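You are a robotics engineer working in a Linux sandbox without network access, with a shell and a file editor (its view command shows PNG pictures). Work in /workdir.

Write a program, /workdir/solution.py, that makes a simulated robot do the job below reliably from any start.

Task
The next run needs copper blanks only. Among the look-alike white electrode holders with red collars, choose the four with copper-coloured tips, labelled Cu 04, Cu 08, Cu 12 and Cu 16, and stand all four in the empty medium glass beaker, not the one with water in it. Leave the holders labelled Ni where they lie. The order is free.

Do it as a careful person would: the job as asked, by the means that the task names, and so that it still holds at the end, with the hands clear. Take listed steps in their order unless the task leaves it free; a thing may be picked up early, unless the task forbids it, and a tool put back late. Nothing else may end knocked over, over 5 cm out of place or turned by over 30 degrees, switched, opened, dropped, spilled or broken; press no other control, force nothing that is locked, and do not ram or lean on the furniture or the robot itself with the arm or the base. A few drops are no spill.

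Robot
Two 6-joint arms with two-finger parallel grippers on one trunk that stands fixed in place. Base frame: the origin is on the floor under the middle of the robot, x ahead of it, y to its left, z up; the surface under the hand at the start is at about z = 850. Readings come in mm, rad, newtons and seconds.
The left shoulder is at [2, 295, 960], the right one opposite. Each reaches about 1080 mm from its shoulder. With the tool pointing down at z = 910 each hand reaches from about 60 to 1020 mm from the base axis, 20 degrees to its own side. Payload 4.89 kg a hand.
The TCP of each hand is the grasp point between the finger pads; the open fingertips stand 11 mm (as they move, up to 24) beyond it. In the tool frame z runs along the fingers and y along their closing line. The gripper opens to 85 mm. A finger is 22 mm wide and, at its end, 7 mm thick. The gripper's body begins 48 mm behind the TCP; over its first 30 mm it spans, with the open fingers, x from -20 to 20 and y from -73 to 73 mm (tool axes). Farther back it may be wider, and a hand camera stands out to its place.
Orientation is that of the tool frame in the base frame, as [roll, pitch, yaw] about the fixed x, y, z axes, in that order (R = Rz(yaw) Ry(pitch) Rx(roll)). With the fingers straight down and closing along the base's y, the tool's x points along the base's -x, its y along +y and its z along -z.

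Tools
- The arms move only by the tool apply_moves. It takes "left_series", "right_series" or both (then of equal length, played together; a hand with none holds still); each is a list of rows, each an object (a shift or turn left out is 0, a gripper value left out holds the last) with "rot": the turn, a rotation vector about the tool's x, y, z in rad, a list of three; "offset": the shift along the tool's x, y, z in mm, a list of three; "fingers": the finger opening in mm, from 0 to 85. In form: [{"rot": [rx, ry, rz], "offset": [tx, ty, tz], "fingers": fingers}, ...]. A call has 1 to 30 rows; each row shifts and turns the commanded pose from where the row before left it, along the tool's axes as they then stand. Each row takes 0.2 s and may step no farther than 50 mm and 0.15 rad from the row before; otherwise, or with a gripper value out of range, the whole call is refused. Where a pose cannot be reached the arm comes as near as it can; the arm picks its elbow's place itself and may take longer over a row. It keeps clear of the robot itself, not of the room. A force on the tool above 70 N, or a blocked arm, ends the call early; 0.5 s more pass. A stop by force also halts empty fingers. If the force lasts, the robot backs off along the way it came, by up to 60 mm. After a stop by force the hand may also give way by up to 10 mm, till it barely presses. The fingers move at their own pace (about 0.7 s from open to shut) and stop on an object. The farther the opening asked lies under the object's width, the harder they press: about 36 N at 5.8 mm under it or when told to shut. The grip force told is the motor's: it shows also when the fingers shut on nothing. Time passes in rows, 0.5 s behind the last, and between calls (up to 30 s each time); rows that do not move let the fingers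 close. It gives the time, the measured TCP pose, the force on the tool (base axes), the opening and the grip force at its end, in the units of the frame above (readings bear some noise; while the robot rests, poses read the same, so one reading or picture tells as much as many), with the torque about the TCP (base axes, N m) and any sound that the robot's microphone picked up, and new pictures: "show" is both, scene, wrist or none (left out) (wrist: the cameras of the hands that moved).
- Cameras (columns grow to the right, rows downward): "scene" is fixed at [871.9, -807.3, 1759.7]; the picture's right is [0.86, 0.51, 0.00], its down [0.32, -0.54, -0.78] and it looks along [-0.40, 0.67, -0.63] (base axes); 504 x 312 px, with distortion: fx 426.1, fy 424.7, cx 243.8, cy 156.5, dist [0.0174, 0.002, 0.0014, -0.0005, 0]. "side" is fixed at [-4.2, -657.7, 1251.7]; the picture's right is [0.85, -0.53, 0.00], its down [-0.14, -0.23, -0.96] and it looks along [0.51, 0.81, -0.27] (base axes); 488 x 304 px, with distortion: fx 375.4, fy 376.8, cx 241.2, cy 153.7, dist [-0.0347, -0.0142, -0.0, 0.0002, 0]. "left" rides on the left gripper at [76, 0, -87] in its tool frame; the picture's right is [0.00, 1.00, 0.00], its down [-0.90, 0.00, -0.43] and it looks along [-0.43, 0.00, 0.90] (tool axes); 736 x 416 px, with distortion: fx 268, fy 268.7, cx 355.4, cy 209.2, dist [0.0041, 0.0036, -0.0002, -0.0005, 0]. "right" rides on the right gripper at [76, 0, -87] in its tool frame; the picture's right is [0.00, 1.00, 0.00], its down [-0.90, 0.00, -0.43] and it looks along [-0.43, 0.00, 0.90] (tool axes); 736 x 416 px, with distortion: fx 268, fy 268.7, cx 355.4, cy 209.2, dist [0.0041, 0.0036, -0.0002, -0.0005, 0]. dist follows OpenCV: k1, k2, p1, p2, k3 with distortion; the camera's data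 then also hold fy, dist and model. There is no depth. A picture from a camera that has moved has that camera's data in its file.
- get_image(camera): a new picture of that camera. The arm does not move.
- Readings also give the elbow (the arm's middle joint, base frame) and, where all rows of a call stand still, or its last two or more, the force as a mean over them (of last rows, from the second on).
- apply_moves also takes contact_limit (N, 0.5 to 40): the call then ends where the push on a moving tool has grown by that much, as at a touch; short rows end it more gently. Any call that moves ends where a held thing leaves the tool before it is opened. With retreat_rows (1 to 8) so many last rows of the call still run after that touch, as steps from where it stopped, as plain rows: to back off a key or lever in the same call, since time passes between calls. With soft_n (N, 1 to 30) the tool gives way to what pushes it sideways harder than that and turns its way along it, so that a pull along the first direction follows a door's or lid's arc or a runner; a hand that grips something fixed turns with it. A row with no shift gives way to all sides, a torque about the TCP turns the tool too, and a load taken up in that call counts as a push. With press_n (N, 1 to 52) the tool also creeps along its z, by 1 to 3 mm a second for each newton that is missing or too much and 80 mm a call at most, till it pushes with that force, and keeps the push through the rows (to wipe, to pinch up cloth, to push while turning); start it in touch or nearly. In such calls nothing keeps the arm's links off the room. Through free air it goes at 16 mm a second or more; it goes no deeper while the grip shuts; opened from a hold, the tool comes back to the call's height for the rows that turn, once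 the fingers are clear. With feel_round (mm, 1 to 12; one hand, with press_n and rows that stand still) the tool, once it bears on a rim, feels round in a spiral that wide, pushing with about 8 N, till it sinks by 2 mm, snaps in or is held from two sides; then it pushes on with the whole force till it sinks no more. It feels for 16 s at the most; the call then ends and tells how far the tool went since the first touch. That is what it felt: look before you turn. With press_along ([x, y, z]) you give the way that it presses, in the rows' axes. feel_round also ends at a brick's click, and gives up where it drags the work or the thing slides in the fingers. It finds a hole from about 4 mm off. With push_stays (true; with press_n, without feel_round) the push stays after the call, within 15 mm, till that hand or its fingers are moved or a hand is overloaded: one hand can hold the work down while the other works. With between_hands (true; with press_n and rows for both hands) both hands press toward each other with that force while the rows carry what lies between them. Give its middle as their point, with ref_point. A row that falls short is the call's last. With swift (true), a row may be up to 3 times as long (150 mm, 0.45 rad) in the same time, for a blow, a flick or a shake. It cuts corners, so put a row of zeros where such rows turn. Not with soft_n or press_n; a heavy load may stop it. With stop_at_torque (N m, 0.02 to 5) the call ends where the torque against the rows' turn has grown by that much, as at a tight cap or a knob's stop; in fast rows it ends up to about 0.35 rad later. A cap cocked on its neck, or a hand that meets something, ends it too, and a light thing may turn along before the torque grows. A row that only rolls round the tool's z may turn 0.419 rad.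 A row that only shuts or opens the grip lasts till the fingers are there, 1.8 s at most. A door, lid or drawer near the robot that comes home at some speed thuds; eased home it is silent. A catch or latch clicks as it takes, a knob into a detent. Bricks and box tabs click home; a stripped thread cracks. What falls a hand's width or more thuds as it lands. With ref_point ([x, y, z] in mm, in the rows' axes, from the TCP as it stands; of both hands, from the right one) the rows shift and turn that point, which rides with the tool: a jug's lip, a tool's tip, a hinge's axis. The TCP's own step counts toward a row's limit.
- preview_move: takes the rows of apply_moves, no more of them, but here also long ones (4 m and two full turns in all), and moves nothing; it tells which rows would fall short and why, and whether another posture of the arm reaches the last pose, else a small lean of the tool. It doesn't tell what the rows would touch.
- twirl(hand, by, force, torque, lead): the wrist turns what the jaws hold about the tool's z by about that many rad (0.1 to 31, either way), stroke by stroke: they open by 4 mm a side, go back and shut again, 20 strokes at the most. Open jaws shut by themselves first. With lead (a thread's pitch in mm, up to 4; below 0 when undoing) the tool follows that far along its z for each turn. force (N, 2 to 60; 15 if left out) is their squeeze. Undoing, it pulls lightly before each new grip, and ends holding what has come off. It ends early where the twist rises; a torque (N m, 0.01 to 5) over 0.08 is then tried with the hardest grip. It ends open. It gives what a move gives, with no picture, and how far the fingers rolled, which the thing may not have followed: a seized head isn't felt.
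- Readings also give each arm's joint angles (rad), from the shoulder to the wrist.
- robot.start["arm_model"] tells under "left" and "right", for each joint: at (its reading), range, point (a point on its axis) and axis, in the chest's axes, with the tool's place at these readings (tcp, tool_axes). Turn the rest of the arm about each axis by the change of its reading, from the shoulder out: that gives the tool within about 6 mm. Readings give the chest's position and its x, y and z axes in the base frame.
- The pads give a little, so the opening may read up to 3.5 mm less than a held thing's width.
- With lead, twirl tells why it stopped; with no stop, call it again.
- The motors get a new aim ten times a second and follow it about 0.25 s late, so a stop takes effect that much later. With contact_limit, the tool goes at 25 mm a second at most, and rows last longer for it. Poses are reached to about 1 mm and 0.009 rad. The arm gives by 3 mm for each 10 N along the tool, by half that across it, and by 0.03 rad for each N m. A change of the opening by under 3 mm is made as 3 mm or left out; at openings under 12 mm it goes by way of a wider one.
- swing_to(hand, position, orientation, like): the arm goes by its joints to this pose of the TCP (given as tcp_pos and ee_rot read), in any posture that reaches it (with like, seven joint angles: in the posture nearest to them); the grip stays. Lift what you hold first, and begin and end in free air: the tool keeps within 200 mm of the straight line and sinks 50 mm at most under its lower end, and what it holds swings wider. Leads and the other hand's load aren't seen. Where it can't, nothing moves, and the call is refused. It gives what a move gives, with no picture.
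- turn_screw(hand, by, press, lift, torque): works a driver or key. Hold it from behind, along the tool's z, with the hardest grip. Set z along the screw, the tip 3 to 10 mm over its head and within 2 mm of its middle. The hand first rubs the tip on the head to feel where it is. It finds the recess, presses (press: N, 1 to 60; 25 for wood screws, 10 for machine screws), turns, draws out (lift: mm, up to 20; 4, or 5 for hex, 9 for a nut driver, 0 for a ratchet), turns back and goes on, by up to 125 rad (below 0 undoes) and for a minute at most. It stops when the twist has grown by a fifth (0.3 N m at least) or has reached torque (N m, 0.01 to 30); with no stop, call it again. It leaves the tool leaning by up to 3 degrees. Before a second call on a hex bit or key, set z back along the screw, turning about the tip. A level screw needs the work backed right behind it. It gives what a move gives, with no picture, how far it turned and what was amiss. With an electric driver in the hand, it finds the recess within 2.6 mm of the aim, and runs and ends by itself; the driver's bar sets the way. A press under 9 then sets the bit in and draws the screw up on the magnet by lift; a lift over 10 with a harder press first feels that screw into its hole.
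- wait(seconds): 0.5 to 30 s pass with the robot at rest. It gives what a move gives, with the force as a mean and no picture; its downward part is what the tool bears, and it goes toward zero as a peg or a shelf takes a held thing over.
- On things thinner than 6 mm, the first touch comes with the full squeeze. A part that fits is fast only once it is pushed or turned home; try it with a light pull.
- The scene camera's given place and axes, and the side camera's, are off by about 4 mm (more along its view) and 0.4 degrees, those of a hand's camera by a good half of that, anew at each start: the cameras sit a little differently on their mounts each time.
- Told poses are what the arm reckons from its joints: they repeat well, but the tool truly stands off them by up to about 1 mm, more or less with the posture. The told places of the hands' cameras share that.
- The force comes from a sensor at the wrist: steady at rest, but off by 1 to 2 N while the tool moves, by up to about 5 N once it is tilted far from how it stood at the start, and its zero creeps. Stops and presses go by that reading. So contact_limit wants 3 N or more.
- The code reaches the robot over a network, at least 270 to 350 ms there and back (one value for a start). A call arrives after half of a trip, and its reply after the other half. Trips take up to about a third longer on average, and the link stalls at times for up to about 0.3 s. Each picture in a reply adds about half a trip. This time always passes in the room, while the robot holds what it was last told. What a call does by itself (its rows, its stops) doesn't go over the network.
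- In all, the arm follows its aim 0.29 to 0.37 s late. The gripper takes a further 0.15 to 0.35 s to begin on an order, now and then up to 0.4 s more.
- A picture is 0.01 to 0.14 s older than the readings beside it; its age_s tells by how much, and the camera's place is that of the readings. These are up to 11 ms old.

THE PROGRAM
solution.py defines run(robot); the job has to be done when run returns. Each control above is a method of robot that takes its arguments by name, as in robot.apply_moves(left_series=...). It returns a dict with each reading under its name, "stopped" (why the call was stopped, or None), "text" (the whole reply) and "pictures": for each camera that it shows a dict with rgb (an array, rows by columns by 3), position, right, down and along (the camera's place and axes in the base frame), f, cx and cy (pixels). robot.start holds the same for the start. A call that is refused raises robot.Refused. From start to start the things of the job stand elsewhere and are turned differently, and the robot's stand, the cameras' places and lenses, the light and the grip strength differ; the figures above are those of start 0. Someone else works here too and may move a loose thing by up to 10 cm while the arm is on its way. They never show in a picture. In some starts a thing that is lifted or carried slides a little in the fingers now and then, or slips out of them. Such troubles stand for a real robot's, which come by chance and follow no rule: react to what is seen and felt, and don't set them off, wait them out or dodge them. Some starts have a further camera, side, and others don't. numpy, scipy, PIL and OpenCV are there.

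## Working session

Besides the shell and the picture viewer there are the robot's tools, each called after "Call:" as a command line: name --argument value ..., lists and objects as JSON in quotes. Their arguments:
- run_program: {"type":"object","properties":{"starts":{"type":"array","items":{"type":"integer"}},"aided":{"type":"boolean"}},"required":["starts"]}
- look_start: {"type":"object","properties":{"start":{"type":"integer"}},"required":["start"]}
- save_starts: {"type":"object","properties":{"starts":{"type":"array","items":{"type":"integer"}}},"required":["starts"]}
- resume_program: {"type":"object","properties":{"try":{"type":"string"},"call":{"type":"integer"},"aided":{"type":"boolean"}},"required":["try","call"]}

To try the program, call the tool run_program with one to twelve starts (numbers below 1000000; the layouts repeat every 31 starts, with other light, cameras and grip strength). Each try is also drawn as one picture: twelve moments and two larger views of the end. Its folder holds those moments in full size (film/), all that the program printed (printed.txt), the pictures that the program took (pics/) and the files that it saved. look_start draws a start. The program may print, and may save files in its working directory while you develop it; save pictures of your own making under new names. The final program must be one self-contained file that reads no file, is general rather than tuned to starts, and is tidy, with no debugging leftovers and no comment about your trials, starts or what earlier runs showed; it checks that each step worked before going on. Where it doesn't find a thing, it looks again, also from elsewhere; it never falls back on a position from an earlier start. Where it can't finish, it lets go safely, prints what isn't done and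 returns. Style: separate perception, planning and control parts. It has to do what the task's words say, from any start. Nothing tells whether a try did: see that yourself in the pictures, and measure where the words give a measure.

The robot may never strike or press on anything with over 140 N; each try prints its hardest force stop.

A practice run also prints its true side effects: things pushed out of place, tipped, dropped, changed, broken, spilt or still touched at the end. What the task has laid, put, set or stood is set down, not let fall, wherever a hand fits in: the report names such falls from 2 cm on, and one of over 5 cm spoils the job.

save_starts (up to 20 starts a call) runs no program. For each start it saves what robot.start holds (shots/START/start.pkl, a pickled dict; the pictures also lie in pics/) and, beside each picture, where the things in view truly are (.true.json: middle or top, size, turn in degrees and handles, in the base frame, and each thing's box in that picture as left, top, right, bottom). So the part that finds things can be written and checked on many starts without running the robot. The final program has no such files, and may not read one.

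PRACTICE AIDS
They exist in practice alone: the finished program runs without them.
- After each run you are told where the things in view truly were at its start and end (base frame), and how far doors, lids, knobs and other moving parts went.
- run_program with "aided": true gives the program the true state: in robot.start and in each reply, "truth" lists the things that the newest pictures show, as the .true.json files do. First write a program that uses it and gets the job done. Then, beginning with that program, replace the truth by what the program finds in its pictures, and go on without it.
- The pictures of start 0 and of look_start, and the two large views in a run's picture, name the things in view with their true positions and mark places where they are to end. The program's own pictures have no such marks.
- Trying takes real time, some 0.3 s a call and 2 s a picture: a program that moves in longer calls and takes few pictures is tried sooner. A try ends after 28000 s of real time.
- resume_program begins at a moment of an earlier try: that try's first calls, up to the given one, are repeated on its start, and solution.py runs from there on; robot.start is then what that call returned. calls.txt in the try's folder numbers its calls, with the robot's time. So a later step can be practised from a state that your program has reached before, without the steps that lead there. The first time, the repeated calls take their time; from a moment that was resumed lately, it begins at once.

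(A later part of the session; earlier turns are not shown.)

Call:
run_program --starts '[79,98,81,94]' --aided true

```text
start 79: the program crashed; ended at 1243 s after 677 calls; force stops 0; side effects: beaker tipped; beaker was pushed out of place; picture: runs/012_start79/film.png
truly, at the start (base frame, mm): electrode holder middle [431.0, 140.0, 856.0], turned -90.0 degrees; medium beaker middle [579.0, 135.0, 898.0], turned -92.0 degrees; electrode holder middle [371.0, -180.0, 856.0], turned -90.0 degrees; electrode holder middle [660.0, 50.0, 870.0], turned -90.0 degrees; electrode holder middle [660.0, -166.0, 870.0], turned -90.0 degrees; purge tube connector middle [779.0, 330.0, 1019.0], turned -90.0 degrees; stirring speed knob middle [711.0, 307.0, 922.0], turned to 0.0 degrees (shut 0.0, open 280.0); heat knob middle [711.0, 353.0, 922.0], turned to 0.0 degrees (shut 0.0, open 280.0); electrode holder middle [371.0, 280.0, 856.0], turned -90.0 degrees; purge tube middle [814.0, 377.0, 1049.0]; green crocodile clip middle [814.0, 278.0, 998.0], turned -90.0 degrees; cell cap middle [845.0, 330.0, 1024.0], turned -90.0 degrees; glass cell middle [858.0, 323.0, 988.0], turned -90.0 degrees; vent tube connector middle [845.0, 367.0, 1004.0], turned -90.0 degrees; vent tube middle [850.0, 412.0, 1042.0]; boss head clamp middle [888.0, 395.0, 1142.0], slid to -0.0 (shut -40.0, open 60.0)
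truly, at the end (base frame, mm): electrode holder middle [425.0, 131.0, 857.0], turned 173.0 degrees; medium beaker middle [486.0, 165.0, 885.0], turned 32.0 degrees; electrode holder middle [371.0, -180.0, 856.0], turned -90.0 degrees; electrode holder middle [660.0, 50.0, 870.0], turned -90.0 degrees; electrode holder middle [581.0, -184.0, 856.0], turned -176.0 degrees; red crocodile clip middle [471.0, -271.0, 855.0], turned 0.0 degrees; electrode holder middle [371.0, 280.0, 856.0], turned -90.0 degrees; webcam middle [689.0, -448.0, 909.0], turned -90.0 degrees; red lead middle [545.0, -462.0, 852.0]; paper strip middle [647.0, -118.0, 850.0], its own corners [[618.0, 154.0, 850.0], [618.0, -391.0, 850.0], [676.0, -391.0, 850.0], [676.0, 154.0, 850.0]], 100% lying open; electrode holder middle [660.0, -58.0, 870.0], turned -90.0 degrees
truly, parts that move: stirring speed knob turns from 0 (shut) to 280 (open) degrees: 0 at the start, 0 to 0 on the way, 0 at the end; heat knob turns from 0 (shut) to 280 (open) degrees: 0 at the start, 0 to 0 on the way, 0 at the end; boss head clamp slides from -40 (shut) to 60 (open) mm: -0 at the start, -0 to -0 on the way, -0 at the end; potentiostat power button slides from 0 (shut) to 2 (open) mm: -0 at the start, -0 to -0 on the way, -0 at the end; potentiostat run button slides from 0 (shut) to 2 (open) mm: -0 at the start, -0 to -0 on the way, -0 at the end; clamp thumb screw turns from 0 (shut) to 180 (open) degrees: 0 at the start, 0 to 0 on the way, 0 at the end
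Setback: the beaker is not where it was expected.
Setback: the beaker is not where it was expected.
Setback: the medium beaker was not found.
Setback: the medium beaker was not found.
Setback: the medium beaker was not found.
Setback: the beaker is not where it was expected.
Setback: the medium beaker was not found.
Setback: the beaker is not where it was expected.
Setback: the medium beaker was not found.
Setback: the medium beaker was not found.
Setback: the beaker is not where it was expected.
Setback: the medium beaker was not found.
Setback: the medium beaker was not found.
Setback: the medium beaker was not found.
Setback: the beaker is not where it was expected.
Setback: the beaker is not where it was expected.
Setback: the medium beaker was not found.
Setback: the beaker is not where it was expected.
Setback: the medium beaker was not found.
Setback: the medium beaker was not found.
Setback: the beaker is not where it was expected.
Setback: the medium beaker was not found.
Setback: the medium beaker was not found.
dev abort

start 98: the program crashed; ended at 1132 s after 518 calls; force stops 0; side effects: beaker was pushed out of place; holder is still touched; picture: runs/012_start98/film.png
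truly, at the start (base frame, mm): electrode holder middle [431.0, 240.0, 856.0], turned -90.0 degrees; medium beaker middle [550.0, 182.0, 898.0], turned 0.0 degrees; electrode holder middle [371.0, -80.0, 856.0], turned -90.0 degrees; electrode holder middle [660.0, 150.0, 870.0], turned -90.0 degrees; electrode holder middle [660.0, -66.0, 870.0], turned -90.0 degrees; purge tube connector middle [779.0, 430.0, 1019.0], turned -90.0 degrees; stirring speed knob middle [711.0, 407.0, 922.0], turned to 0.0 degrees (shut 0.0, open 280.0); heat knob middle [711.0, 453.0, 922.0], turned to 0.0 degrees (shut 0.0, open 280.0); purge tube middle [814.0, 478.0, 1049.0]; green crocodile clip middle [814.0, 378.0, 998.0], turned -90.0 degrees; electrode holder middle [371.0, 380.0, 856.0], turned -90.0 degrees; cell cap middle [845.0, 430.0, 1024.0], turned -90.0 degrees; glass cell middle [858.0, 423.0, 988.0], turned -90.0 degrees; vent tube connector middle [845.0, 467.0, 1004.0], turned -90.0 degrees; vent tube middle [850.0, 512.0, 1042.0]; boss head clamp middle [888.0, 496.0, 1142.0], slid to -0.0 (shut -40.0, open 60.0)
truly, at the end (base frame, mm): electrode holder middle [654.0, 164.0, 1051.0], turned -179.0 degrees; medium beaker middle [628.0, 224.0, 898.0], turned 0.0 degrees; electrode holder middle [643.0, 238.0, 913.0], turned -130.0 degrees; electrode holder middle [610.0, 218.0, 913.0], turned 110.0 degrees; electrode holder middle [618.0, 240.0, 913.0], turned 30.0 degrees; electrode holder middle [660.0, 42.0, 870.0], turned -90.0 degrees; green crocodile clip middle [814.0, 378.0, 998.0], turned -90.0 degrees; electrode holder middle [839.0, 159.0, 870.0], turned -90.0 degrees; electrode holder middle [839.0, 142.0, 870.0], turned 90.0 degrees; purge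 tube connector middle [779.0, 430.0, 1019.0], turned -90.0 degrees; electrode holder middle [839.0, 196.0, 870.0], turned 90.0 degrees; electrode holder middle [839.0, 124.0, 870.0], turned -90.0 degrees; electrode holder middle [839.0, 214.0, 870.0], turned 90.0 degrees; electrode holder middle [839.0, 231.0, 870.0], turned -90.0 degrees; stirring speed knob middle [711.0, 407.0, 922.0], turned to 0.0 degrees (shut 0.0, open 280.0); electrode holder middle [839.0, 89.0, 870.0], turned 90.0 degrees
truly, parts that move: stirring speed knob turns from 0 (shut) to 280 (open) degrees: 0 at the start, 0 to 0 on the way, 0 at the end; heat knob turns from 0 (shut) to 280 (open) degrees: 0 at the start, 0 to 0 on the way, 0 at the end; boss head clamp slides from -40 (shut) to 60 (open) mm: -0 at the start, -0 to -0 on the way, -0 at the end; potentiostat power button slides from 0 (shut) to 2 (open) mm: -0 at the start, -0 to -0 on the way, -0 at the end; potentiostat run button slides from 0 (shut) to 2 (open) mm: -0 at the start, -0 to -0 on the way, -0 at the end; air valve lever turns from 0 (shut) to 90 (open) degrees: 0 at the start, 0 to 0 on the way, 0 at the end
Setback: the right hand stopped on its way: stopped in row 30 (right hand): the held thing left the tool; the commanded pose is now the measured one.
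Setback: the holder does not show in the beaker.
Setback: the holder does not show in the beaker.
dev abort

start 81: the program ran to its end; ended at 1097 s after 504 calls; force stops 0; side effects: beaker was pushed out of place; picture: runs/012_start81/film.png
truly, at the start (base frame, mm): electrode holder middle [431.0, 190.0, 856.0], turned -90.0 degrees; medium beaker middle [514.0, 3.0, 898.0], turned 169.0 degrees; electrode holder middle [371.0, -130.0, 856.0], turned -90.0 degrees; electrode holder middle [660.0, 100.0, 870.0], turned -90.0 degrees; electrode holder middle [660.0, -116.0, 870.0], turned -90.0 degrees; webcam middle [689.0, -398.0, 909.0], turned -90.0 degrees; red crocodile clip middle [471.0, -221.0, 855.0], turned 0.0 degrees; red lead middle [545.0, -412.0, 852.0]; potentiostat power button middle [789.0, -443.0, 904.0], slid to -0.0 (shut 0.0, open 2.0); potentiostat run button middle [789.0, -475.0, 904.0], slid to -0.0 (shut 0.0, open 2.0); paper strip middle [647.0, -68.0, 850.0], its own corners [[619.0, 204.0, 850.0], [618.0, -341.0, 850.0], [676.0, -341.0, 850.0], [677.0, 204.0, 850.0]], 100% lying open; purge tube connector middle [779.0, 380.0, 1019.0], turned -90.0 degrees; stirring speed knob middle [711.0, 357.0, 922.0], turned to 0.0 degrees (shut 0.0, open 280.0); electrode holder middle [660.0, -8.0, 870.0], turned -90.0 degrees; purge tube middle [814.0, 427.0, 1049.0]; paper strip middle [771.0, -80.0, 850.0], its own corners [[745.0, 192.0, 850.0], [744.0, -353.0, 850.0], [798.0, -353.0, 850.0], [799.0, 192.0, 850.0]], 100% lying open
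truly, at the end (base frame, mm): electrode holder middle [560.0, -40.0, 913.0], turned 80.0 degrees; medium beaker middle [558.0, -60.0, 898.0], turned 165.0 degrees; electrode holder middle [576.0, -64.0, 912.0], turned 170.0 degrees; electrode holder middle [538.0, -56.0, 913.0], turned -11.0 degrees; electrode holder middle [552.0, -79.0, 913.0], turned -110.0 degrees; electrode holder middle [371.0, 330.0, 856.0], turned -90.0 degrees; red crocodile clip middle [471.0, -221.0, 855.0], turned 0.0 degrees; red lead middle [545.0, -412.0, 852.0]
truly, parts that move: potentiostat power button slides from 0 (shut) to 2 (open) mm: -0 at the start, -0 to -0 on the way, -0 at the end; potentiostat run button slides from 0 (shut) to 2 (open) mm: -0 at the start, -0 to -0 on the way, -0 at the end; stirring speed knob turns from 0 (shut) to 280 (open) degrees: 0 at the start, 0 to 0 on the way, 0 at the end; heat knob turns from 0 (shut) to 280 (open) degrees: 0 at the start, 0 to 0 on the way, 0 at the end; clamp thumb screw turns from 0 (shut) to 180 (open) degrees: 0 at the start, 0 to 0 on the way, 0 at the end; boss head clamp slides from -40 (shut) to 60 (open) mm: -0 at the start, -0 to -0 on the way, -0 at the end
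A holder is not where it was seen; it will be looked for again.
A holder is not where it was seen; it will be looked for again.
Setback: no further copper holder was found.
A holder is not where it was seen; it will be looked for again.
A holder is not where it was seen; it will be looked for again.
A holder is not where it was seen; it will be looked for again.
A holder is not where it was seen; it will be looked for again.
Done: 4 copper holders stand in the beaker.

start 94: the program crashed; ended at 1127 s after 524 calls; force stops 0; side effects: beaker was pushed out of place; picture: runs/012_start94/film.png
truly, at the start (base frame, mm): electrode holder middle [481.0, 190.0, 856.0], turned -90.0 degrees; medium beaker middle [546.0, -38.0, 898.0], turned 27.0 degrees; electrode holder middle [421.0, -130.0, 856.0], turned -90.0 degrees; electrode holder middle [710.0, 100.0, 870.0], turned -90.0 degrees; electrode holder middle [710.0, -116.0, 870.0], turned -90.0 degrees; red crocodile clip middle [521.0, -221.0, 855.0], turned 0.0 degrees; paper strip middle [697.0, -68.0, 850.0], its own corners [[669.0, 204.0, 850.0], [668.0, -341.0, 850.0], [726.0, -341.0, 850.0], [727.0, 204.0, 850.0]], 100% lying open; electrode holder middle [421.0, 330.0, 856.0], turned -90.0 degrees; electrode holder middle [710.0, -8.0, 870.0], turned -90.0 degrees; webcam middle [739.0, -398.0, 909.0], turned -90.0 degrees; red lead middle [595.0, -412.0, 852.0]
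truly, at the end (base frame, mm): electrode holder middle [610.0, -44.0, 913.0], turned -10.0 degrees; medium beaker middle [629.0, -49.0, 898.0], turned 26.0 degrees; electrode holder middle [635.0, -31.0, 913.0], turned -100.0 degrees; electrode holder middle [683.0, 147.0, 856.0], turned -176.0 degrees; electrode holder middle [648.0, -53.0, 913.0], turned -10.0 degrees; red crocodile clip middle [521.0, -221.0, 855.0], turned 0.0 degrees; electrode holder middle [421.0, 330.0, 856.0], turned -90.0 degrees; paper strip middle [697.0, -68.0, 850.0], its own corners [[669.0, 204.0, 851.0], [668.0, -341.0, 850.0], [726.0, -341.0, 850.0], [727.0, 204.0, 850.0]], 100% lying open; electrode holder middle [710.0, -8.0, 870.0], turned -90.0 degrees; red lead middle [595.0, -412.0, 852.0]; webcam middle [739.0, -398.0, 909.0], turned -90.0 degrees; paper strip middle [821.0, -80.0, 850.0], its own corners [[795.0, 192.0, 850.0], [794.0, -353.0, 850.0], [848.0, -353.0, 850.0], [849.0, 192.0, 850.0]], 100% lying open
truly, parts that move: stirring speed knob turns from 0 (shut) to 280 (open) degrees: 0 at the start, 0 to 0 on the way, 0 at the end; heat knob turns from 0 (shut) to 280 (open) degrees: 0 at the start, 0 to 0 on the way, 0 at the end; potentiostat power button slides from 0 (shut) to 2 (open) mm: -0 at the start, -0 to -0 on the way, -0 at the end; potentiostat run button slides from 0 (shut) to 2 (open) mm: -0 at the start, -0 to -0 on the way, -0 at the end; clamp thumb screw turns from 0 (shut) to 180 (open) degrees: 0 at the start, 0 to 0 on the way, 0 at the end; boss head clamp slides from -40 (shut) to 60 (open) mm: -0 at the start, -0 to -0 on the way, -0 at the end
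Setback: no further copper holder was found.
A holder is not where it was seen; it will be looked for again.
A holder is not where it was seen; it will be looked for again.
A holder is not where it was seen; it will be looked for again.
dev abort
```

```bash
cd /workdir; python3 dev/brief.py runs/012_* | sed 's/Setback: //g; s/the held thing left the tool/LEFT/g' | cut -c1-700
```

```text
runs/012_start79 
  SURVEY n0 touch29. <MOVED beaker [577. 136. 945.] [673. 141. 945.]> 
  P cu15.28 righ,1,0,-3,30 <MOVED holder [ 584. -181.  867.] [-0. -1. -0.]> 
  P cu28.38 rim[] rim[] rim[] <the beaker is not where it was expected.> REC 
  SURVEY rim[0.26] rim[] rim[] rim[] <the beaker is not where it was expected.> <the medium beaker was not found.> REC 
  SURVEY rim[] <the medium beaker was not found.> REC 
  SURVEY rim[] <the medium beaker was not found.> REC 
  SURVEY rim[0.23] rim[] rim[] rim[] <the beaker is not where it was expected.> <the medium beaker was not found.> REC 
  SURVEY rim[0.25] rim[] rim[] rim[] <the beaker is not where it was expected.> <the medium beaker was not found.> REC 
  SURVEY rim[] <the medium beaker was not found.> REC 
  SURVEY rim[0.25] rim[] rim[] rim[] <the beaker is not where it was expected.> <the medium beaker was not found.> REC 
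  SURVEY rim[] <the medium beaker was not found.> REC 
  SURVEY rim[] <the medium beaker was not found.> REC 
  SURVEY rim[0.23,0.23] rim[] rim[] rim[] <the beaker is not where it was expected.> rim[] rim[] rim[] <the beaker is not where it was expected.> <the medium beaker was not found.> REC 
  SURVEY rim[0.22] rim[] rim[] rim[] <the beaker is not where it was expected.> <the medium beaker was not found.> REC 
  SURVEY rim[] <the medium beaker was not found.> REC 
  SURVEY rim[0.23] rim[0.38] rim[] rim[] rim[] <the beaker is not where it was expected.> <the medium beaker was not found.> REC 
  SURVEY rim[] <the medium beaker was not found.> REC ABORT ABORT tilts 
runs/012_start81 
  SURVEY n0 touch9. <MOVED beaker [512.   2. 945.] [557. -68. 945.]> 
  P cu17.39 left,1,0,-3,30 touch-1.14 <MOVED holder [626.  84. 867.] [-0.1 -1.  -0. ]> 
  P cu18.48 righ,1,10,0,30 <MOVED holder [ 646. -153.  866.] [-0.3 -0.9 -0. ]> 
  SURVEY n0 
  P cu14.61 left,1,0,0,30 H S n0 room4.3/inf touch6. n1 
  P cu16.43 righ,1,0,0,30 H S n1 room4.3/15.7 touch5.05 n2 
  P cu17.77 left,1,0,0,30 H S n2 room4.3/9.2 touch5.62 n3 
  P <A holder is not where it was seen; it will be looked for again.> 
  P <A holder is not where it was seen; it will be looked for again.> 
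  P cu0.00 
  P cu0.00 
  P cu0.00 
  SURVEY n3 <no further copper holder was found.> REC 
  SURVEY n3 
  P cu0.00 
  P cu0.00 
  P <A holder is not where it was seen; it will be looked for again.> 
  P <A holder is not where it was seen; it will be looked for again.> 
  P cu0.00 
  P cu0.00 
  P cu0.00 
  P cu1.02 
  P cu0.00 
  P <A holder is not where it was seen; it will be looked for again.> 
  P cu0.00 
  P cu0.00 
  P <A holder is not where it was seen; it will be looked for again.> 
  P cu22.03 righ,1,0,0,30 H S n3 room4.5/5.1 touch5.58 n4 <Done: 4 copper holders stand in the beaker.> tilts 7 9 7 7
runs/012_start94 
  SURVEY n0 touch9. <MOVED beaker [546. -38. 945.] [628. -57. 945.]> 
  P cu15.71 left,1,0,-3,30 <MOVED holder [682. 146. 866.] [ 0.1 -1.  -0. ]> 
  P cu15.25 left,1,0,0,30 <MOVED holder [ 452. -157.  856.] [ 0.3 -0.9 -0. ]> 
  SURVEY n0 
  P cu13.87 left,1,0,0,30 H S n0 room4.3/inf touch4.49 n1 
  P cu14.78 left,-1,0,-3,30 H S n1 room4.3/16.8 touch6.95 n2 
  P cu15.49 righ,1,0,0,30 H S n2 room4.3/8.8 touch3.75 n3 
  SURVEY rim[0.32,0.25,0.24] n3 <no further copper holder was found.> REC 
  SURVEY rim[0.44] n3 
  P cu0.00 
  P cu0.00 
  P cu0.00 
  P cu0.00 
  P <A holder is not where it was seen; it will be looked for again.> 
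  P cu1.76 
  P <A holder is not where it was seen; it will be looked for again.> 
  P cu0.00 
  P <A holder is not where it was seen; it will be looked for again.> 
  P cu0.13 
  P cu0.00 
  SURVEY rim[0.32] n3 
  P cu0.00 
  P cu-0.02 
  SURVEY rim[0.28,0.25] n3 
  P cu-0.12 
  SURVEY ABORT ABORT tilts 7 8 7
runs/012_start98 
  SURVEY n0 touch9.1 <MOVED beaker [550. 183. 945.] [627. 211. 945.]> 
  P cu17.84 righ,1,0,-3,30 <MOVED holder [574. -12. 866.] [-0.3  0.9 -0. ]> 
  P cu17.24 righ,1,0,0,30 <MOVED holder [ 367. -160.  856.] [ 1.  -0.2 -0. ]> 
  SURVEY rim[0.39] rim[0.41] n1 
  P cu34.88 rim[0.37] righ,1,0,0,30 H {353.8 heard: thud, thud} {353.8 stopped in row 30 (right hand): LEFT; the commanded pose is now the measured one} <the right hand stopped on its way: stopped in row 30 (right hand): LEFT; the commanded pose is now the measured one.> REC 
  SURVEY rim[0.42,0.22] rim[0.4] n1 
  P cu33.49 righ,1,0,0,30 H S rim[0.43] n1 room4.0/5.7 touch4.45 rim[0.39] n2 
  P cu21.48 righ,1,0,0,30 H S rim[0.44] n2 room4.6/8.9 touch4.69 rim[] n2 <the holder does not show in the beaker.> REC 
  SURVEY rim[0.38] rim[0.36] n3 
  P cu19.85 rim[] left,1,35,7,30 LAY touch2.69 
  P cu40.56 righ,1,0,0,30 H S rim[0.39] n3 room4.0/-1.0 touch4.03 rim[] n3 <the holder does not show in the beaker.> REC 
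  SURVEY rim[0.33,0.22] rim[] n3 
  P cu13.19 rim[] righ,1,0,0,30 H S ABORT LAY ABORT tilts 0 5 9 8
```

```bash
cd /workdir; ls; ls src dev runs | head -150; wc -l src/*
```

```text
dev
pics
runs
shots
solution.py
src
start0
view
dev:
bk.py
brief.py
build.sh
cam.py
collect.py
debug.py
g1.py
hv.py
ins.pkl
lib0.py
lib1.py
listing.py
mk.sh
mont.py
mounts.pkl
ov.py
proto1.py
proto2.py
sol.py
src_collar
src_v2
strips.pkl
t_b0.py
t_cal.py
t_cu.py
t_cu2.py
t_cu3.py
t_cu4.py
t_dep.py
t_det.py
t_hand.py
t_ins.py
t_ins2.py
t_ins3.py
t_marks.py
t_miss.py
t_own.py
t_plan.py
t_reach.py
t_rim.py
t_rim2.py
t_ring.py
t_sur.py
t_sur2.py
tints.py
util.py
x1.py
x2.py
x3.py

runs:
002_start0
003_start0
004_start1
004_start2
004_start3
004_start4
004_start5
004_start6
004_start7
004_start8
005_start40
005_start41
005_start42
005_start43
005_start44
005_start45
005_start46
005_start48
006_start0
006_start46
007_start102
007_start13
007_start135
007_start17
007_start3
007_start36
007_start45
007_start71
008_start13
008_start17
009_start13
010_start3
010_start33
010_start38
010_start45
010_start67
010_start77
011_start62
011_start63
011_start66
011_start72
012_start79
012_start81
012_start94
012_start98

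src:
a_head.py
b_view.py
c_holders.py
e_beaker.py
f_plan.py
g_grasp.py
m_control.py
n_job.py
   79 src/a_head.py
  150 src/b_view.py
  250 src/c_holders.py
   96 src/e_beaker.py
  151 src/f_plan.py
  202 src/g_grasp.py
  161 src/m_control.py
  335 src/n_job.py
 1424 total
```

```bash
cd /workdir; cat src/a_head.py src/b_view.py src/c_holders.py
```

```text
"""Stand the four copper electrode holders in the empty beaker.

One hand picks a holder up by its body and offers it to the other, which takes it end on by its
contact pin and lowers it tip first onto the beaker's floor, so that no finger goes into the glass.
Lengths are in mm and places are in the base frame, unless a name or comment says otherwise.
"""
from dataclasses import dataclass, field
from functools import cached_property, lru_cache
from itertools import combinations, product

import cv2
import numpy as np
from scipy.optimize import least_squares
from scipy.spatial.transform import Rotation

# ------------------------------------------------------------------------------------------------
# Shapes of the robot and of the things
# ------------------------------------------------------------------------------------------------

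TABLE_Z = 850.0
CLEAR_Z = TABLE_Z + 135.0                    # what travels keeps above this
WANTED = 4
UP = np.array([0.0, 0.0, 1.0])
AHEAD = np.array([1.0, 0.0, 0.0])
DOWN = np.diag([-1.0, 1.0, -1.0])            # tool axes with the fingers straight down
SIDE = {"left": 1.0, "right": -1.0}
OTHER = {"left": "right", "right": "left"}

ARM_BASE = np.array([60.0, 420.0, 960.0])    # of the left arm; the right one is its mirror image
ARM_LENGTH, ARM_OFFSET = 817.0, 134.0        # shoulder to wrist; the hand's offset from their plane
WRIST_LINK, TOOL_LENGTH = 100.0, 242.0
CAMERA_AT = np.array([76.0, 0.0, -87.0])     # in the tool frame
FINGER_REACH = 24.5                          # TCP to the ends of nearly shut fingers
FINGER_WIDTH, FINGER_THICKNESS, OPEN = 22.0, 7.5, 85.0

# Stations along a holder, counted from its middle toward the tip.
PIN_END, PIN, COLLAR_TOP, COLLAR, COLLAR_END = -59.0, -51.0, -40.0, -34.0, -28.0
RING, BODY_END, TIP_END = -13.3, 45.0, 59.0
PIN_RADIUS, COLLAR_RADIUS, BODY_RADIUS = 1.0, 7.5, 5.0

RIM_Z, RIM_RADIUS = TABLE_Z + 95.0, 35.7
FLOOR_Z, BORE_RADIUS = TABLE_Z + 3.5, 32.5


def unit(v):
    v = np.asarray(v, float)
    return v / np.maximum(np.linalg.norm(v, axis=-1, keepdims=True), 1e-9)


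def flat(v):
    """The level part of a vector."""
    return np.asarray(v, float) * [1.0, 1.0, 0.0]


def at_height(point, z):
    return np.array([point[0], point[1], z], float)


def level_distance(a, b):
    return float(np.hypot(a[0] - b[0], a[1] - b[1]))


def direction(yaw, pitch=0.0):
    """Unit vector(s) with this heading and this rise over the level."""
    yaw, pitch = np.broadcast_arrays(yaw, pitch)
    return np.stack([np.cos(yaw) * np.cos(pitch), np.sin(yaw) * np.cos(pitch), np.sin(pitch)], -1)


def turn(axis, degrees):
    return Rotation.from_rotvec(unit(axis) * np.radians(degrees)).as_matrix()


def frame(z, x_hint):
    """Tool axes with this z, and with x as near to the hint as it can be."""
    z = unit(z)
    x = unit(x_hint - z * np.dot(x_hint, z))
    return np.column_stack([x, np.cross(z, x), z])


# ------------------------------------------------------------------------------------------------
# Perception: pictures
# ------------------------------------------------------------------------------------------------

SIGHT = 520.0                       # a hand camera shows enough detail up to this range
RED, WHITE = 0, 1                   # the channels of a view's paint


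class View:
    """A hand camera's picture. `mount` corrects the camera's told pose: a shift and a turn."""

    def __init__(self, picture, mount=np.zeros(6)):
        self.picture = picture
        told = np.column_stack([picture["right"], picture["down"], picture["along"]])
        self.origin = np.asarray(picture["position"], float) + told @ mount[:3]
        self.axes = told @ Rotation.from_rotvec(mount[3:]).as_matrix()
        self.focal = np.array([picture["f"], picture.get("fy", picture["f"])], float)
        self.centre = np.array([picture["cx"], picture["cy"]], float)
        self.dist = np.asarray(picture.get("dist", np.zeros(5)), float)
        self.size = np.array(picture["rgb"].shape[1::-1])

    @cached_property
    def rgb(self):
        """The colours, balanced so that the grey things which fill most of the view are grey."""
        rgb = self.picture["rgb"].astype(np.float32)
        low, high = rgb.min(2), rgb.max(2)
        grey = rgb[(low > 0.6 * high) & (low > 40) & (high < 245)]
        if len(grey) < 500:
            return rgb
        return rgb / np.median(grey / grey.mean(1, keepdims=True), axis=0)

    @cached_property
    def shade(self):
        """The logarithm of the brightness."""
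        return np.log(self.rgb.mean(2) + 10)

    @cached_property
    def paint(self):
        """For each pixel, from 0 to 1: how red it is, and how white."""
        r, g, b = cv2.split(self.rgb)
        red = np.clip(((r - g - 1.5 * np.maximum(g - b, 0)) / (r + 30.0) - 0.08) / 0.3, 0, 1)
        low = np.minimum(np.minimum(r, g), b)
        return cv2.merge([red, np.clip(low / 200.0, 0, 1.25) * (1 - red)])

    @cached_property
    def murk(self):
        """1 where the picture is neither bright nor red, so that glass can show against it."""
        return ((self.shade < np.log(190.0)) & (self.paint[..., RED] < 0.3)).astype(np.float32)

    def project(self, points):
        local = (np.asarray(points) - self.origin) @ self.axes
        depth = np.maximum(local[..., 2], 1e-3)
        x, y = np.clip(local[..., 0] / depth, -3, 3), np.clip(local[..., 1] / depth, -3, 3)
        k1, k2, p1, p2, k3 = self.dist
        r2 = np.minimum(x * x + y * y, 3.0)
        gain = 1 + r2 * (k1 + r2 * (k2 + r2 * k3))
        bent = np.stack([x * gain + 2 * p1 * x * y + p2 * (r2 + 2 * x * x),
                         y * gain + 2 * p2 * x * y + p1 * (r2 + 2 * y * y)], -1)
        return self.centre + self.focal * bent

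    def rays(self, pixels):
        lens = np.array([[self.focal[0], 0, self.centre[0]], [0, self.focal[1], self.centre[1]],
                         [0, 0, 1]])
        xy = cv2.undistortPoints(np.asarray(pixels, float).reshape(-1, 1, 2), lens, self.dist)
        return unit(np.column_stack([xy[:, 0], np.ones(len(xy))]) @ self.axes.T)

    def on_level(self, pixels, z):
        rays = self.rays(pixels)
        return self.origin + rays * ((z - self.origin[2]) / np.minimum(rays[:, 2:], -1e-3))

    def sees(self, points):
        """Whether points are in the picture and clear of the hand's fingers and what they hold."""
        pixels = self.project(points)
        inside = np.all((pixels > 3) & (pixels < self.size - 4), axis=-1)
        x, y = np.moveaxis((pixels - self.centre) / self.focal, -1, 0)
        gap = self.picture["opening"] / 280.0 - 0.02
        hidden = (y > 0.06 + 0.55 * np.maximum(np.abs(x) - gap - 0.22, 0)) & \
                 ((np.abs(x) > gap) | (y > 0.6))
        if self.picture.get("holding"):
            hidden |= (np.abs(x) < 0.06) & (y > -0.16)
        return inside & ~hidden

    def sample(self, image, points):
        """What an image of this view holds where these points show."""
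        pixels = self.project(points).astype(np.float32)
        count = pixels.size // 2
        table = np.resize(pixels, (count // 1024 + 1, 1024, 2))
        values = cv2.remap(image, table, None, cv2.INTER_LINEAR, borderMode=cv2.BORDER_REPLICATE)
        return values.reshape(-1, *image.shape[2:])[:count].reshape(pixels.shape[:-1]
                                                                    + image.shape[2:])


def level_grid(middle, half, step, z):
    """A square of points on a level; the first index runs along x and the second along y."""
    steps = np.arange(-half, half + step / 2, step)
    x, y = np.meshgrid(middle[0] + steps, middle[1] + steps, indexing="ij")
    return np.stack([x, y, np.full_like(x, z)], -1)


def blur(image, sigma):
    return cv2.GaussianBlur(image, (0, 0), sigma)


def peaks(image, floor, spacing):
    """Indices of the local maxima above the floor, best first."""
    top = cv2.dilate(image, np.ones((2 * spacing + 1, 2 * spacing + 1), np.uint8))
    found = np.argwhere((image >= top) & (image > floor))
    return found[np.argsort(-image[tuple(found.T)])]


def table_marks(view, middle):
    """Pixels of the small dark marks on the table (its holes) around a place."""
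    grid = level_grid(middle, 150.0, 0.5, TABLE_Z)
    shade = view.sample(view.shade, grid)
    ground = cv2.resize(cv2.medianBlur(shade[::6, ::6].copy(), 5), shade.shape)
    dark = blur(np.clip(ground - shade, 0, 0.35), 3.5)
    spots = grid[tuple(peaks(dark, 0.08, 16).T)]
    return view.project(spots[view.sees(spots)])


def fit_mount(pictures, middle):
    """The correction of a camera's pose with which the table looks the same from all sides."""
    marks = [table_marks(View(picture), middle) for picture in pictures]
    usable = [i for i, found in enumerate(marks) if len(found) >= 10]
    spread = np.array([2.5, 2.5, 3.5, 0.005, 0.005, 0.005])

    def placed(scaled):
        views = [View(picture, scaled * spread) for picture in pictures]
        return views, {i: views[i].on_level(marks[i], TABLE_Z) for i in usable}

    def misfit(scaled, pairs):
        views, spots = placed(scaled)
        errors = np.concatenate([views[j].project(spots[i][a]) - marks[j][b]
                                 for i, j, a, b in pairs]).ravel()
        return np.concatenate([0.5 * errors / (1 + errors ** 2) ** 0.25, scaled])

    scaled = np.zeros(6)
    for gate, reach in ((11.0, 1), (5.0, 2), (3.0, len(pictures))):
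        spots, pairs = placed(scaled)[1], []
        for i, j in combinations(usable, 2):
            if j - i <= reach:
                gaps = np.linalg.norm(spots[i][:, None] - spots[j], axis=2)
                near = np.flatnonzero(gaps.min(1) < gate)
                pairs.append((i, j, near, gaps.argmin(1)[near]))
        if sum(len(pair[2]) for pair in pairs) < 40:
            return None
        scaled = least_squares(misfit, scaled, args=(pairs,)).x
    return scaled * spread if np.abs(scaled).max() < 5 else None


# ------------------------------------------------------------------------------------------------
# Perception: holders
# ------------------------------------------------------------------------------------------------

CONTRAST_WEIGHTS = np.array([1.0, 1.5, 0.7])        # collar, body, ring


@dataclass(eq=False)
class Holder:
    middle: np.ndarray
    axis: np.ndarray                # from the collar toward the tip

    def at(self, station):
        return self.middle + np.multiply.outer(station, self.axis)

    def apart(self, other):
        """The larger of the distances between the two collars and between the two tips."""
        ends = [COLLAR, BODY_END]
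        return float(np.linalg.norm(self.at(ends) - other.at(ends), axis=1).max())

    def distance(self, points, first=PIN_END, last=TIP_END):
        """How far points are from a stretch of the axis."""
        nearest = self.at(np.clip((points - self.middle) @ self.axis, first, last))
        return np.linalg.norm(points - nearest, axis=-1)


def facing_points(view, middles, axes, pattern):
    """Points on holders. A pattern's rows are (station, to the side, toward the camera)."""
    side = unit(np.cross(axes, view.origin - middles))
    basis = np.stack([axes, side, np.cross(side, axes)], -2)
    return middles[..., None, :] + np.asarray(pattern, float) @ basis


def paint_on(view, middles, axes, pattern):
    """Redness and whiteness at a pattern's points."""
    values = view.sample(view.paint, facing_points(view, middles, axes, pattern))
    return values[..., 0], values[..., 1]


def rough_likeness(view, middles, axes):
    """From 0 to 1: a red collar on a long white body, at least one of them standing out."""
    def look(pattern):
        return paint_on(view, middles, axes, pattern)

    collar = look([(COLLAR, side, 0) for side in (-3, 0, 3)])[0].mean(-1)
    body = look([(station, 0, 0) for station in (-21, -6, 4, 14, 24, 34)])[1]
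    bare_collar = 1 - look([(COLLAR, -13, 0), (COLLAR, 13, 0), (COLLAR - 15, 0, 0)])[0].max(-1)
    flanks = look([(station, side, 0) for side in (-8.5, 8.5) for station in (14, 24, 34)])[1]
    flank = np.maximum(flanks[..., :3].mean(-1), flanks[..., 3:].mean(-1))
    bare_body = np.clip((body[..., 3:].mean(-1) - flank) / 0.5, 0, 1)
    white = np.clip((0.5 * (body.min(-1) + body.mean(-1)) - 0.35) / 0.4, 0, 1)
    return collar * white * (0.7 * bare_body + 0.3 * bare_collar)


def outline_contrasts(view, middles, axes, reach):
    """How sharply the collar's edges, the body's edges and the black ring show at these poses."""
    mean = Holder(middles.reshape(-1, 3).mean(0), unit(axes.reshape(-1, 3).mean(0)))

    def paint(channel, pattern):
        return paint_on(view, middles, axes, pattern)[channel].mean(-1)

    def facing(station):
        """The cosine between the axis and the way to the camera."""
        return unit(view.origin - mean.at(station)) @ mean.axis

    def arc(station, radius, shift):
        """Points of a circle round the axis, moved along it by a length as the camera sees it."""
        along = shift / max(np.sqrt(1 - facing(station) ** 2), 0.35)
        return [(station + along, radius * np.sin(angle), radius * np.cos(angle))
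                for angle in (-0.6, -0.3, 0.3, 0.6)]

    def flanks(channel, edges):
        inner, outer = ([(station, way * (radius + shift), 0) for station, radius in edges
                         for way in (-1, 1)] for shift in (-reach, reach))
        return paint(channel, inner) - paint(channel, outer)

    def end(channel, station, radius, way):
        radius = -radius if way * facing(station) > 0 else radius
        return (paint(channel, arc(station, radius, -way * reach))
                - paint(channel, arc(station, radius, way * reach)))

    collar = (0.5 * flanks(RED, [(station, COLLAR_RADIUS) for station in (-38, -34, -30)])
              + 0.25 * end(RED, COLLAR_TOP, COLLAR_RADIUS, -1)
              + 0.25 * (paint(RED, arc(COLLAR_END, COLLAR_RADIUS, -reach))
                        - paint(RED, arc(COLLAR_END, COLLAR_RADIUS, reach))))
    body = (0.85 * flanks(WHITE, [(station, BODY_RADIUS + 0.5 * (station > 28))
                                  for station in (-21, -6, 6, 20, 25, 31, 36, 41)])
            + 0.15 * end(WHITE, BODY_END, BODY_RADIUS + 0.5, 1))
    before, on, after = (paint(WHITE, arc(RING, BODY_RADIUS, shift))
                         for shift in (-reach - 1.2, 0.0, reach + 1.2))
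    return np.stack([collar, body, np.maximum(np.minimum(before, after) - on, 0)], -1)


def search(score, spread, rounds=12, count=300):
    """The parameters near zero that score best; score(batch, progress from 0 to 1)."""
    random = np.random.default_rng(0)
    spread = np.asarray(spread, float)
    mean, cover = np.zeros(len(spread)), np.eye(len(spread))
    for progress in np.linspace(0, 1, rounds):
        batch = random.multivariate_normal(mean, cover, count)
        best = batch[np.argsort(-score(batch * spread, progress))[:count // 8]]
        mean, cover = best.mean(0), 0.8 * np.cov(best.T) + 0.2 * cover
    return mean * spread


def fit_holder(views, guess, shift=(4.0, 4.0, 5.0), swing=(0.1, 0.15), across=None, pivot=0.0):
    """The pose near the guess that fits the views best, and its three contrasts.

    `shift` is the doubt along the holder, `across` it and normal to both; `swing` is the doubt
    about its direction toward the last two, as a turn about the station `pivot`.
    """
    across = unit(np.cross(UP, guess.axis)) if across is None else across
    basis = np.array([guess.axis, across, np.cross(guess.axis, across)])
    spread = np.array([*shift, *swing])

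    def poses(batch):
        axes = unit(guess.axis + batch[..., 3:] @ basis[1:])
        return guess.at(pivot) + batch[..., :3] @ basis - pivot * axes, axes

    def contrasts(batch, reach):
        return np.mean([outline_contrasts(view, *poses(batch), reach) for view in views], axis=0)

    def score(batch, progress):
        return (contrasts(batch, max(3.5 - 4 * progress, 0.9)) @ CONTRAST_WEIGHTS
                - 0.006 * ((batch / spread) ** 2).sum(-1))

    def near(start):
        return start + search(lambda batch, progress: score(start + batch, progress),
                              0.5 * spread, 8, 160)

    wide = search(score, spread)
    tries = np.array([wide, near(wide), near(np.zeros(5))])
    best = tries[score(tries, 1.0).argmax()]
    return Holder(*poses(best)), contrasts(best, 2.0)


def fit_in_depth(views, holder):
    """The best of the fits that start nearer to each camera and farther from it."""
    shifts = [np.zeros(3)] + [way * unit(holder.middle - view.origin)
                              for view in views for way in (-7.0, 7.0)]
    fits = [fit_holder(views, Holder(holder.middle + shift, holder.axis), (2.5, 2.5, 3.0))
            for shift in shifts]
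    return max(fits, key=lambda fit: fit[1] @ CONTRAST_WEIGHTS)[0]


def is_holder(contrasts):
    collar, body, ring = contrasts
    return ring > 0.08 and collar > 0.15 and collar + body > 0.6


def sightings(view):
    """What may be lying holders in one view, as rows of a collar's place and an axis."""
    red, white = cv2.split(view.paint)
    near_white = cv2.dilate(white, np.ones((25, 25), np.uint8)) > 0.55
    pixels = np.argwhere((cv2.erode(red, np.ones((3, 3), np.uint8)) > 0.6) & near_white)[:, ::-1]
    if len(pixels) == 0:
        return np.empty((0, 6))
    collars = view.on_level(pixels, TABLE_Z + 8.0)
    collars = collars[np.unique(np.round(collars / 4.0), axis=0, return_index=True)[1]]
    collars = collars[view.sees(collars) & (np.linalg.norm(collars - view.origin, axis=1) < SIGHT)]
    yaws = np.radians(np.arange(0, 360, 5))
    beside = view.sample(view.paint, collars[:, None] + 13.0 * direction(yaws))[..., 1]
    which, heading = np.nonzero(beside > 0.5)
    axes = np.concatenate([direction(yaws[heading], pitch) for pitch in (-0.3, -0.03, 0.3)])
    collars = np.tile(collars[which], (3, 1))
    likely = rough_likeness(view, collars - COLLAR * axes, axes) > 0.35
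    collars, axes = collars[likely], axes[likely]
    rising = (view.origin - collars) / (view.origin - collars)[:, 2:]
    return np.vstack([np.hstack([collars + rise * rising, axes]) for rise in (0.0, 10.0, 20.0)])


def showing(views, holder):
    """The views that show the whole of a holder, nearest first."""
    clear = [view for view in views if view.sees(holder.at([COLLAR_TOP, 0, TIP_END])).all()]
    return sorted(clear, key=lambda view: np.linalg.norm(view.origin - holder.middle))


def look_like_one(views, holder, other):
    """Whether two holders show at the same place in half of the views or more."""
    rays = unit([holder.at(RING) - view.origin for view in views])
    gaps = np.linalg.norm(np.cross(other.at(RING) - holder.at(RING), rays), axis=1)
    return np.mean(gaps < 7) >= 0.5


def find_holders(views, middle, radius):
    """The lying holders that the views show within a circle."""
    if not views:
        return []
    collars, axes = np.hsplit(np.vstack([sightings(view) for view in views]), 2)
    within = np.linalg.norm(flat(collars - middle), axis=1) < radius
    collars, axes = collars[within], axes[within]
    middles = collars - COLLAR * axes
    total, weights = np.zeros((2, len(middles)))
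    for view in views:
        ranges = np.linalg.norm(middles - view.origin, axis=1)
        seen = np.flatnonzero(ranges < SIGHT)
        seen = seen[view.sees(collars[seen]) & view.sees(middles[seen] + BODY_END * axes[seen])]
        total[seen] += rough_likeness(view, middles[seen], axes[seen]) / ranges[seen] ** 2
        weights[seen] += 1 / ranges[seen] ** 2
    likeness, found = total / np.maximum(weights, 1e-12), []
    while np.any(likeness > 0.3):
        i = likeness.argmax()
        guess = Holder(middles[i], axes[i])
        likeness[(np.linalg.norm(collars - collars[i], axis=1) < 14) & (axes @ axes[i] > 0.8)] = 0
        clear = showing(views, guess)[:4]
        if not clear:
            continue
        holder, contrasts = fit_holder(clear, guess, shift=(5.0, 4.0, 7.0))
        if is_holder(contrasts) and not any(look_like_one(clear, holder, other) for other in found):
            found.append(holder)
            likeness[(holder.distance(collars) < 13) | (holder.distance(middles) < 9)] = 0
    return found


def copper_tint(views, holder):
    """How much more orange than its surroundings a holder's blade shows, in grey levels.

    The blade mirrors the room, so only the colours' order counts: a red background has no more
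    green than blue, nickel has no more red than green, and copper has both. The best view
    counts most, since another may show the blade edge on.
    """
    sides, stations = np.arange(-10.0, 10.1, 0.5), np.arange(BODY_END + 4, TIP_END - 1, 0.5)
    pattern = [(station, side, 0.0) for side in sides for station in stations]
    tints = []
    for view in showing(views, holder)[:4]:
        strip = view.sample(view.rgb, facing_points(view, holder.middle, holder.axis, pattern))
        r, g, b = strip.reshape(len(sides), -1, 3).mean(1).T
        orange = (g - b) * np.clip(((r - g) / (r + 20.0) - 0.08) / 0.12, 0, 1)
        tints.append(orange[np.abs(sides) <= 4].max() - np.median(orange[np.abs(sides) >= 6]))
    return float(np.mean(tints) + np.max(tints)) / 2 if tints else 0.0


def ring_level(view, holder):
    """How far down the picture a held holder's black ring shows, in focal lengths."""
    pattern = [(station, side, BODY_RADIUS) for station in np.arange(RING - 14, RING + 25, 0.5)
               for side in (-1.5, 0, 1.5)]
    points = facing_points(view, holder.middle, holder.axis, pattern).reshape(-1, 3, 3)
    white = view.sample(view.paint, points)[..., WHITE].mean(1)
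    dip = np.minimum(white[:-14], white[14:]) - white[7:-7]
    return view.project(points[7 + dip.argmax(), 1])[1] / view.focal[1]


def red_things(views, middle, half):
    """Places on the table, within a square, at which something red lies: racks, leads, clips."""
    grid = level_grid(middle, half, 3.0, TABLE_Z + 4.0)
    seen = np.array([view.sees(grid) for view in views])
    red = np.array([view.sample(view.paint, grid)[..., 0] > 0.5 for view in views])
    return grid[(red & seen).sum(0) > 0.5 * seen.sum(0)]
```

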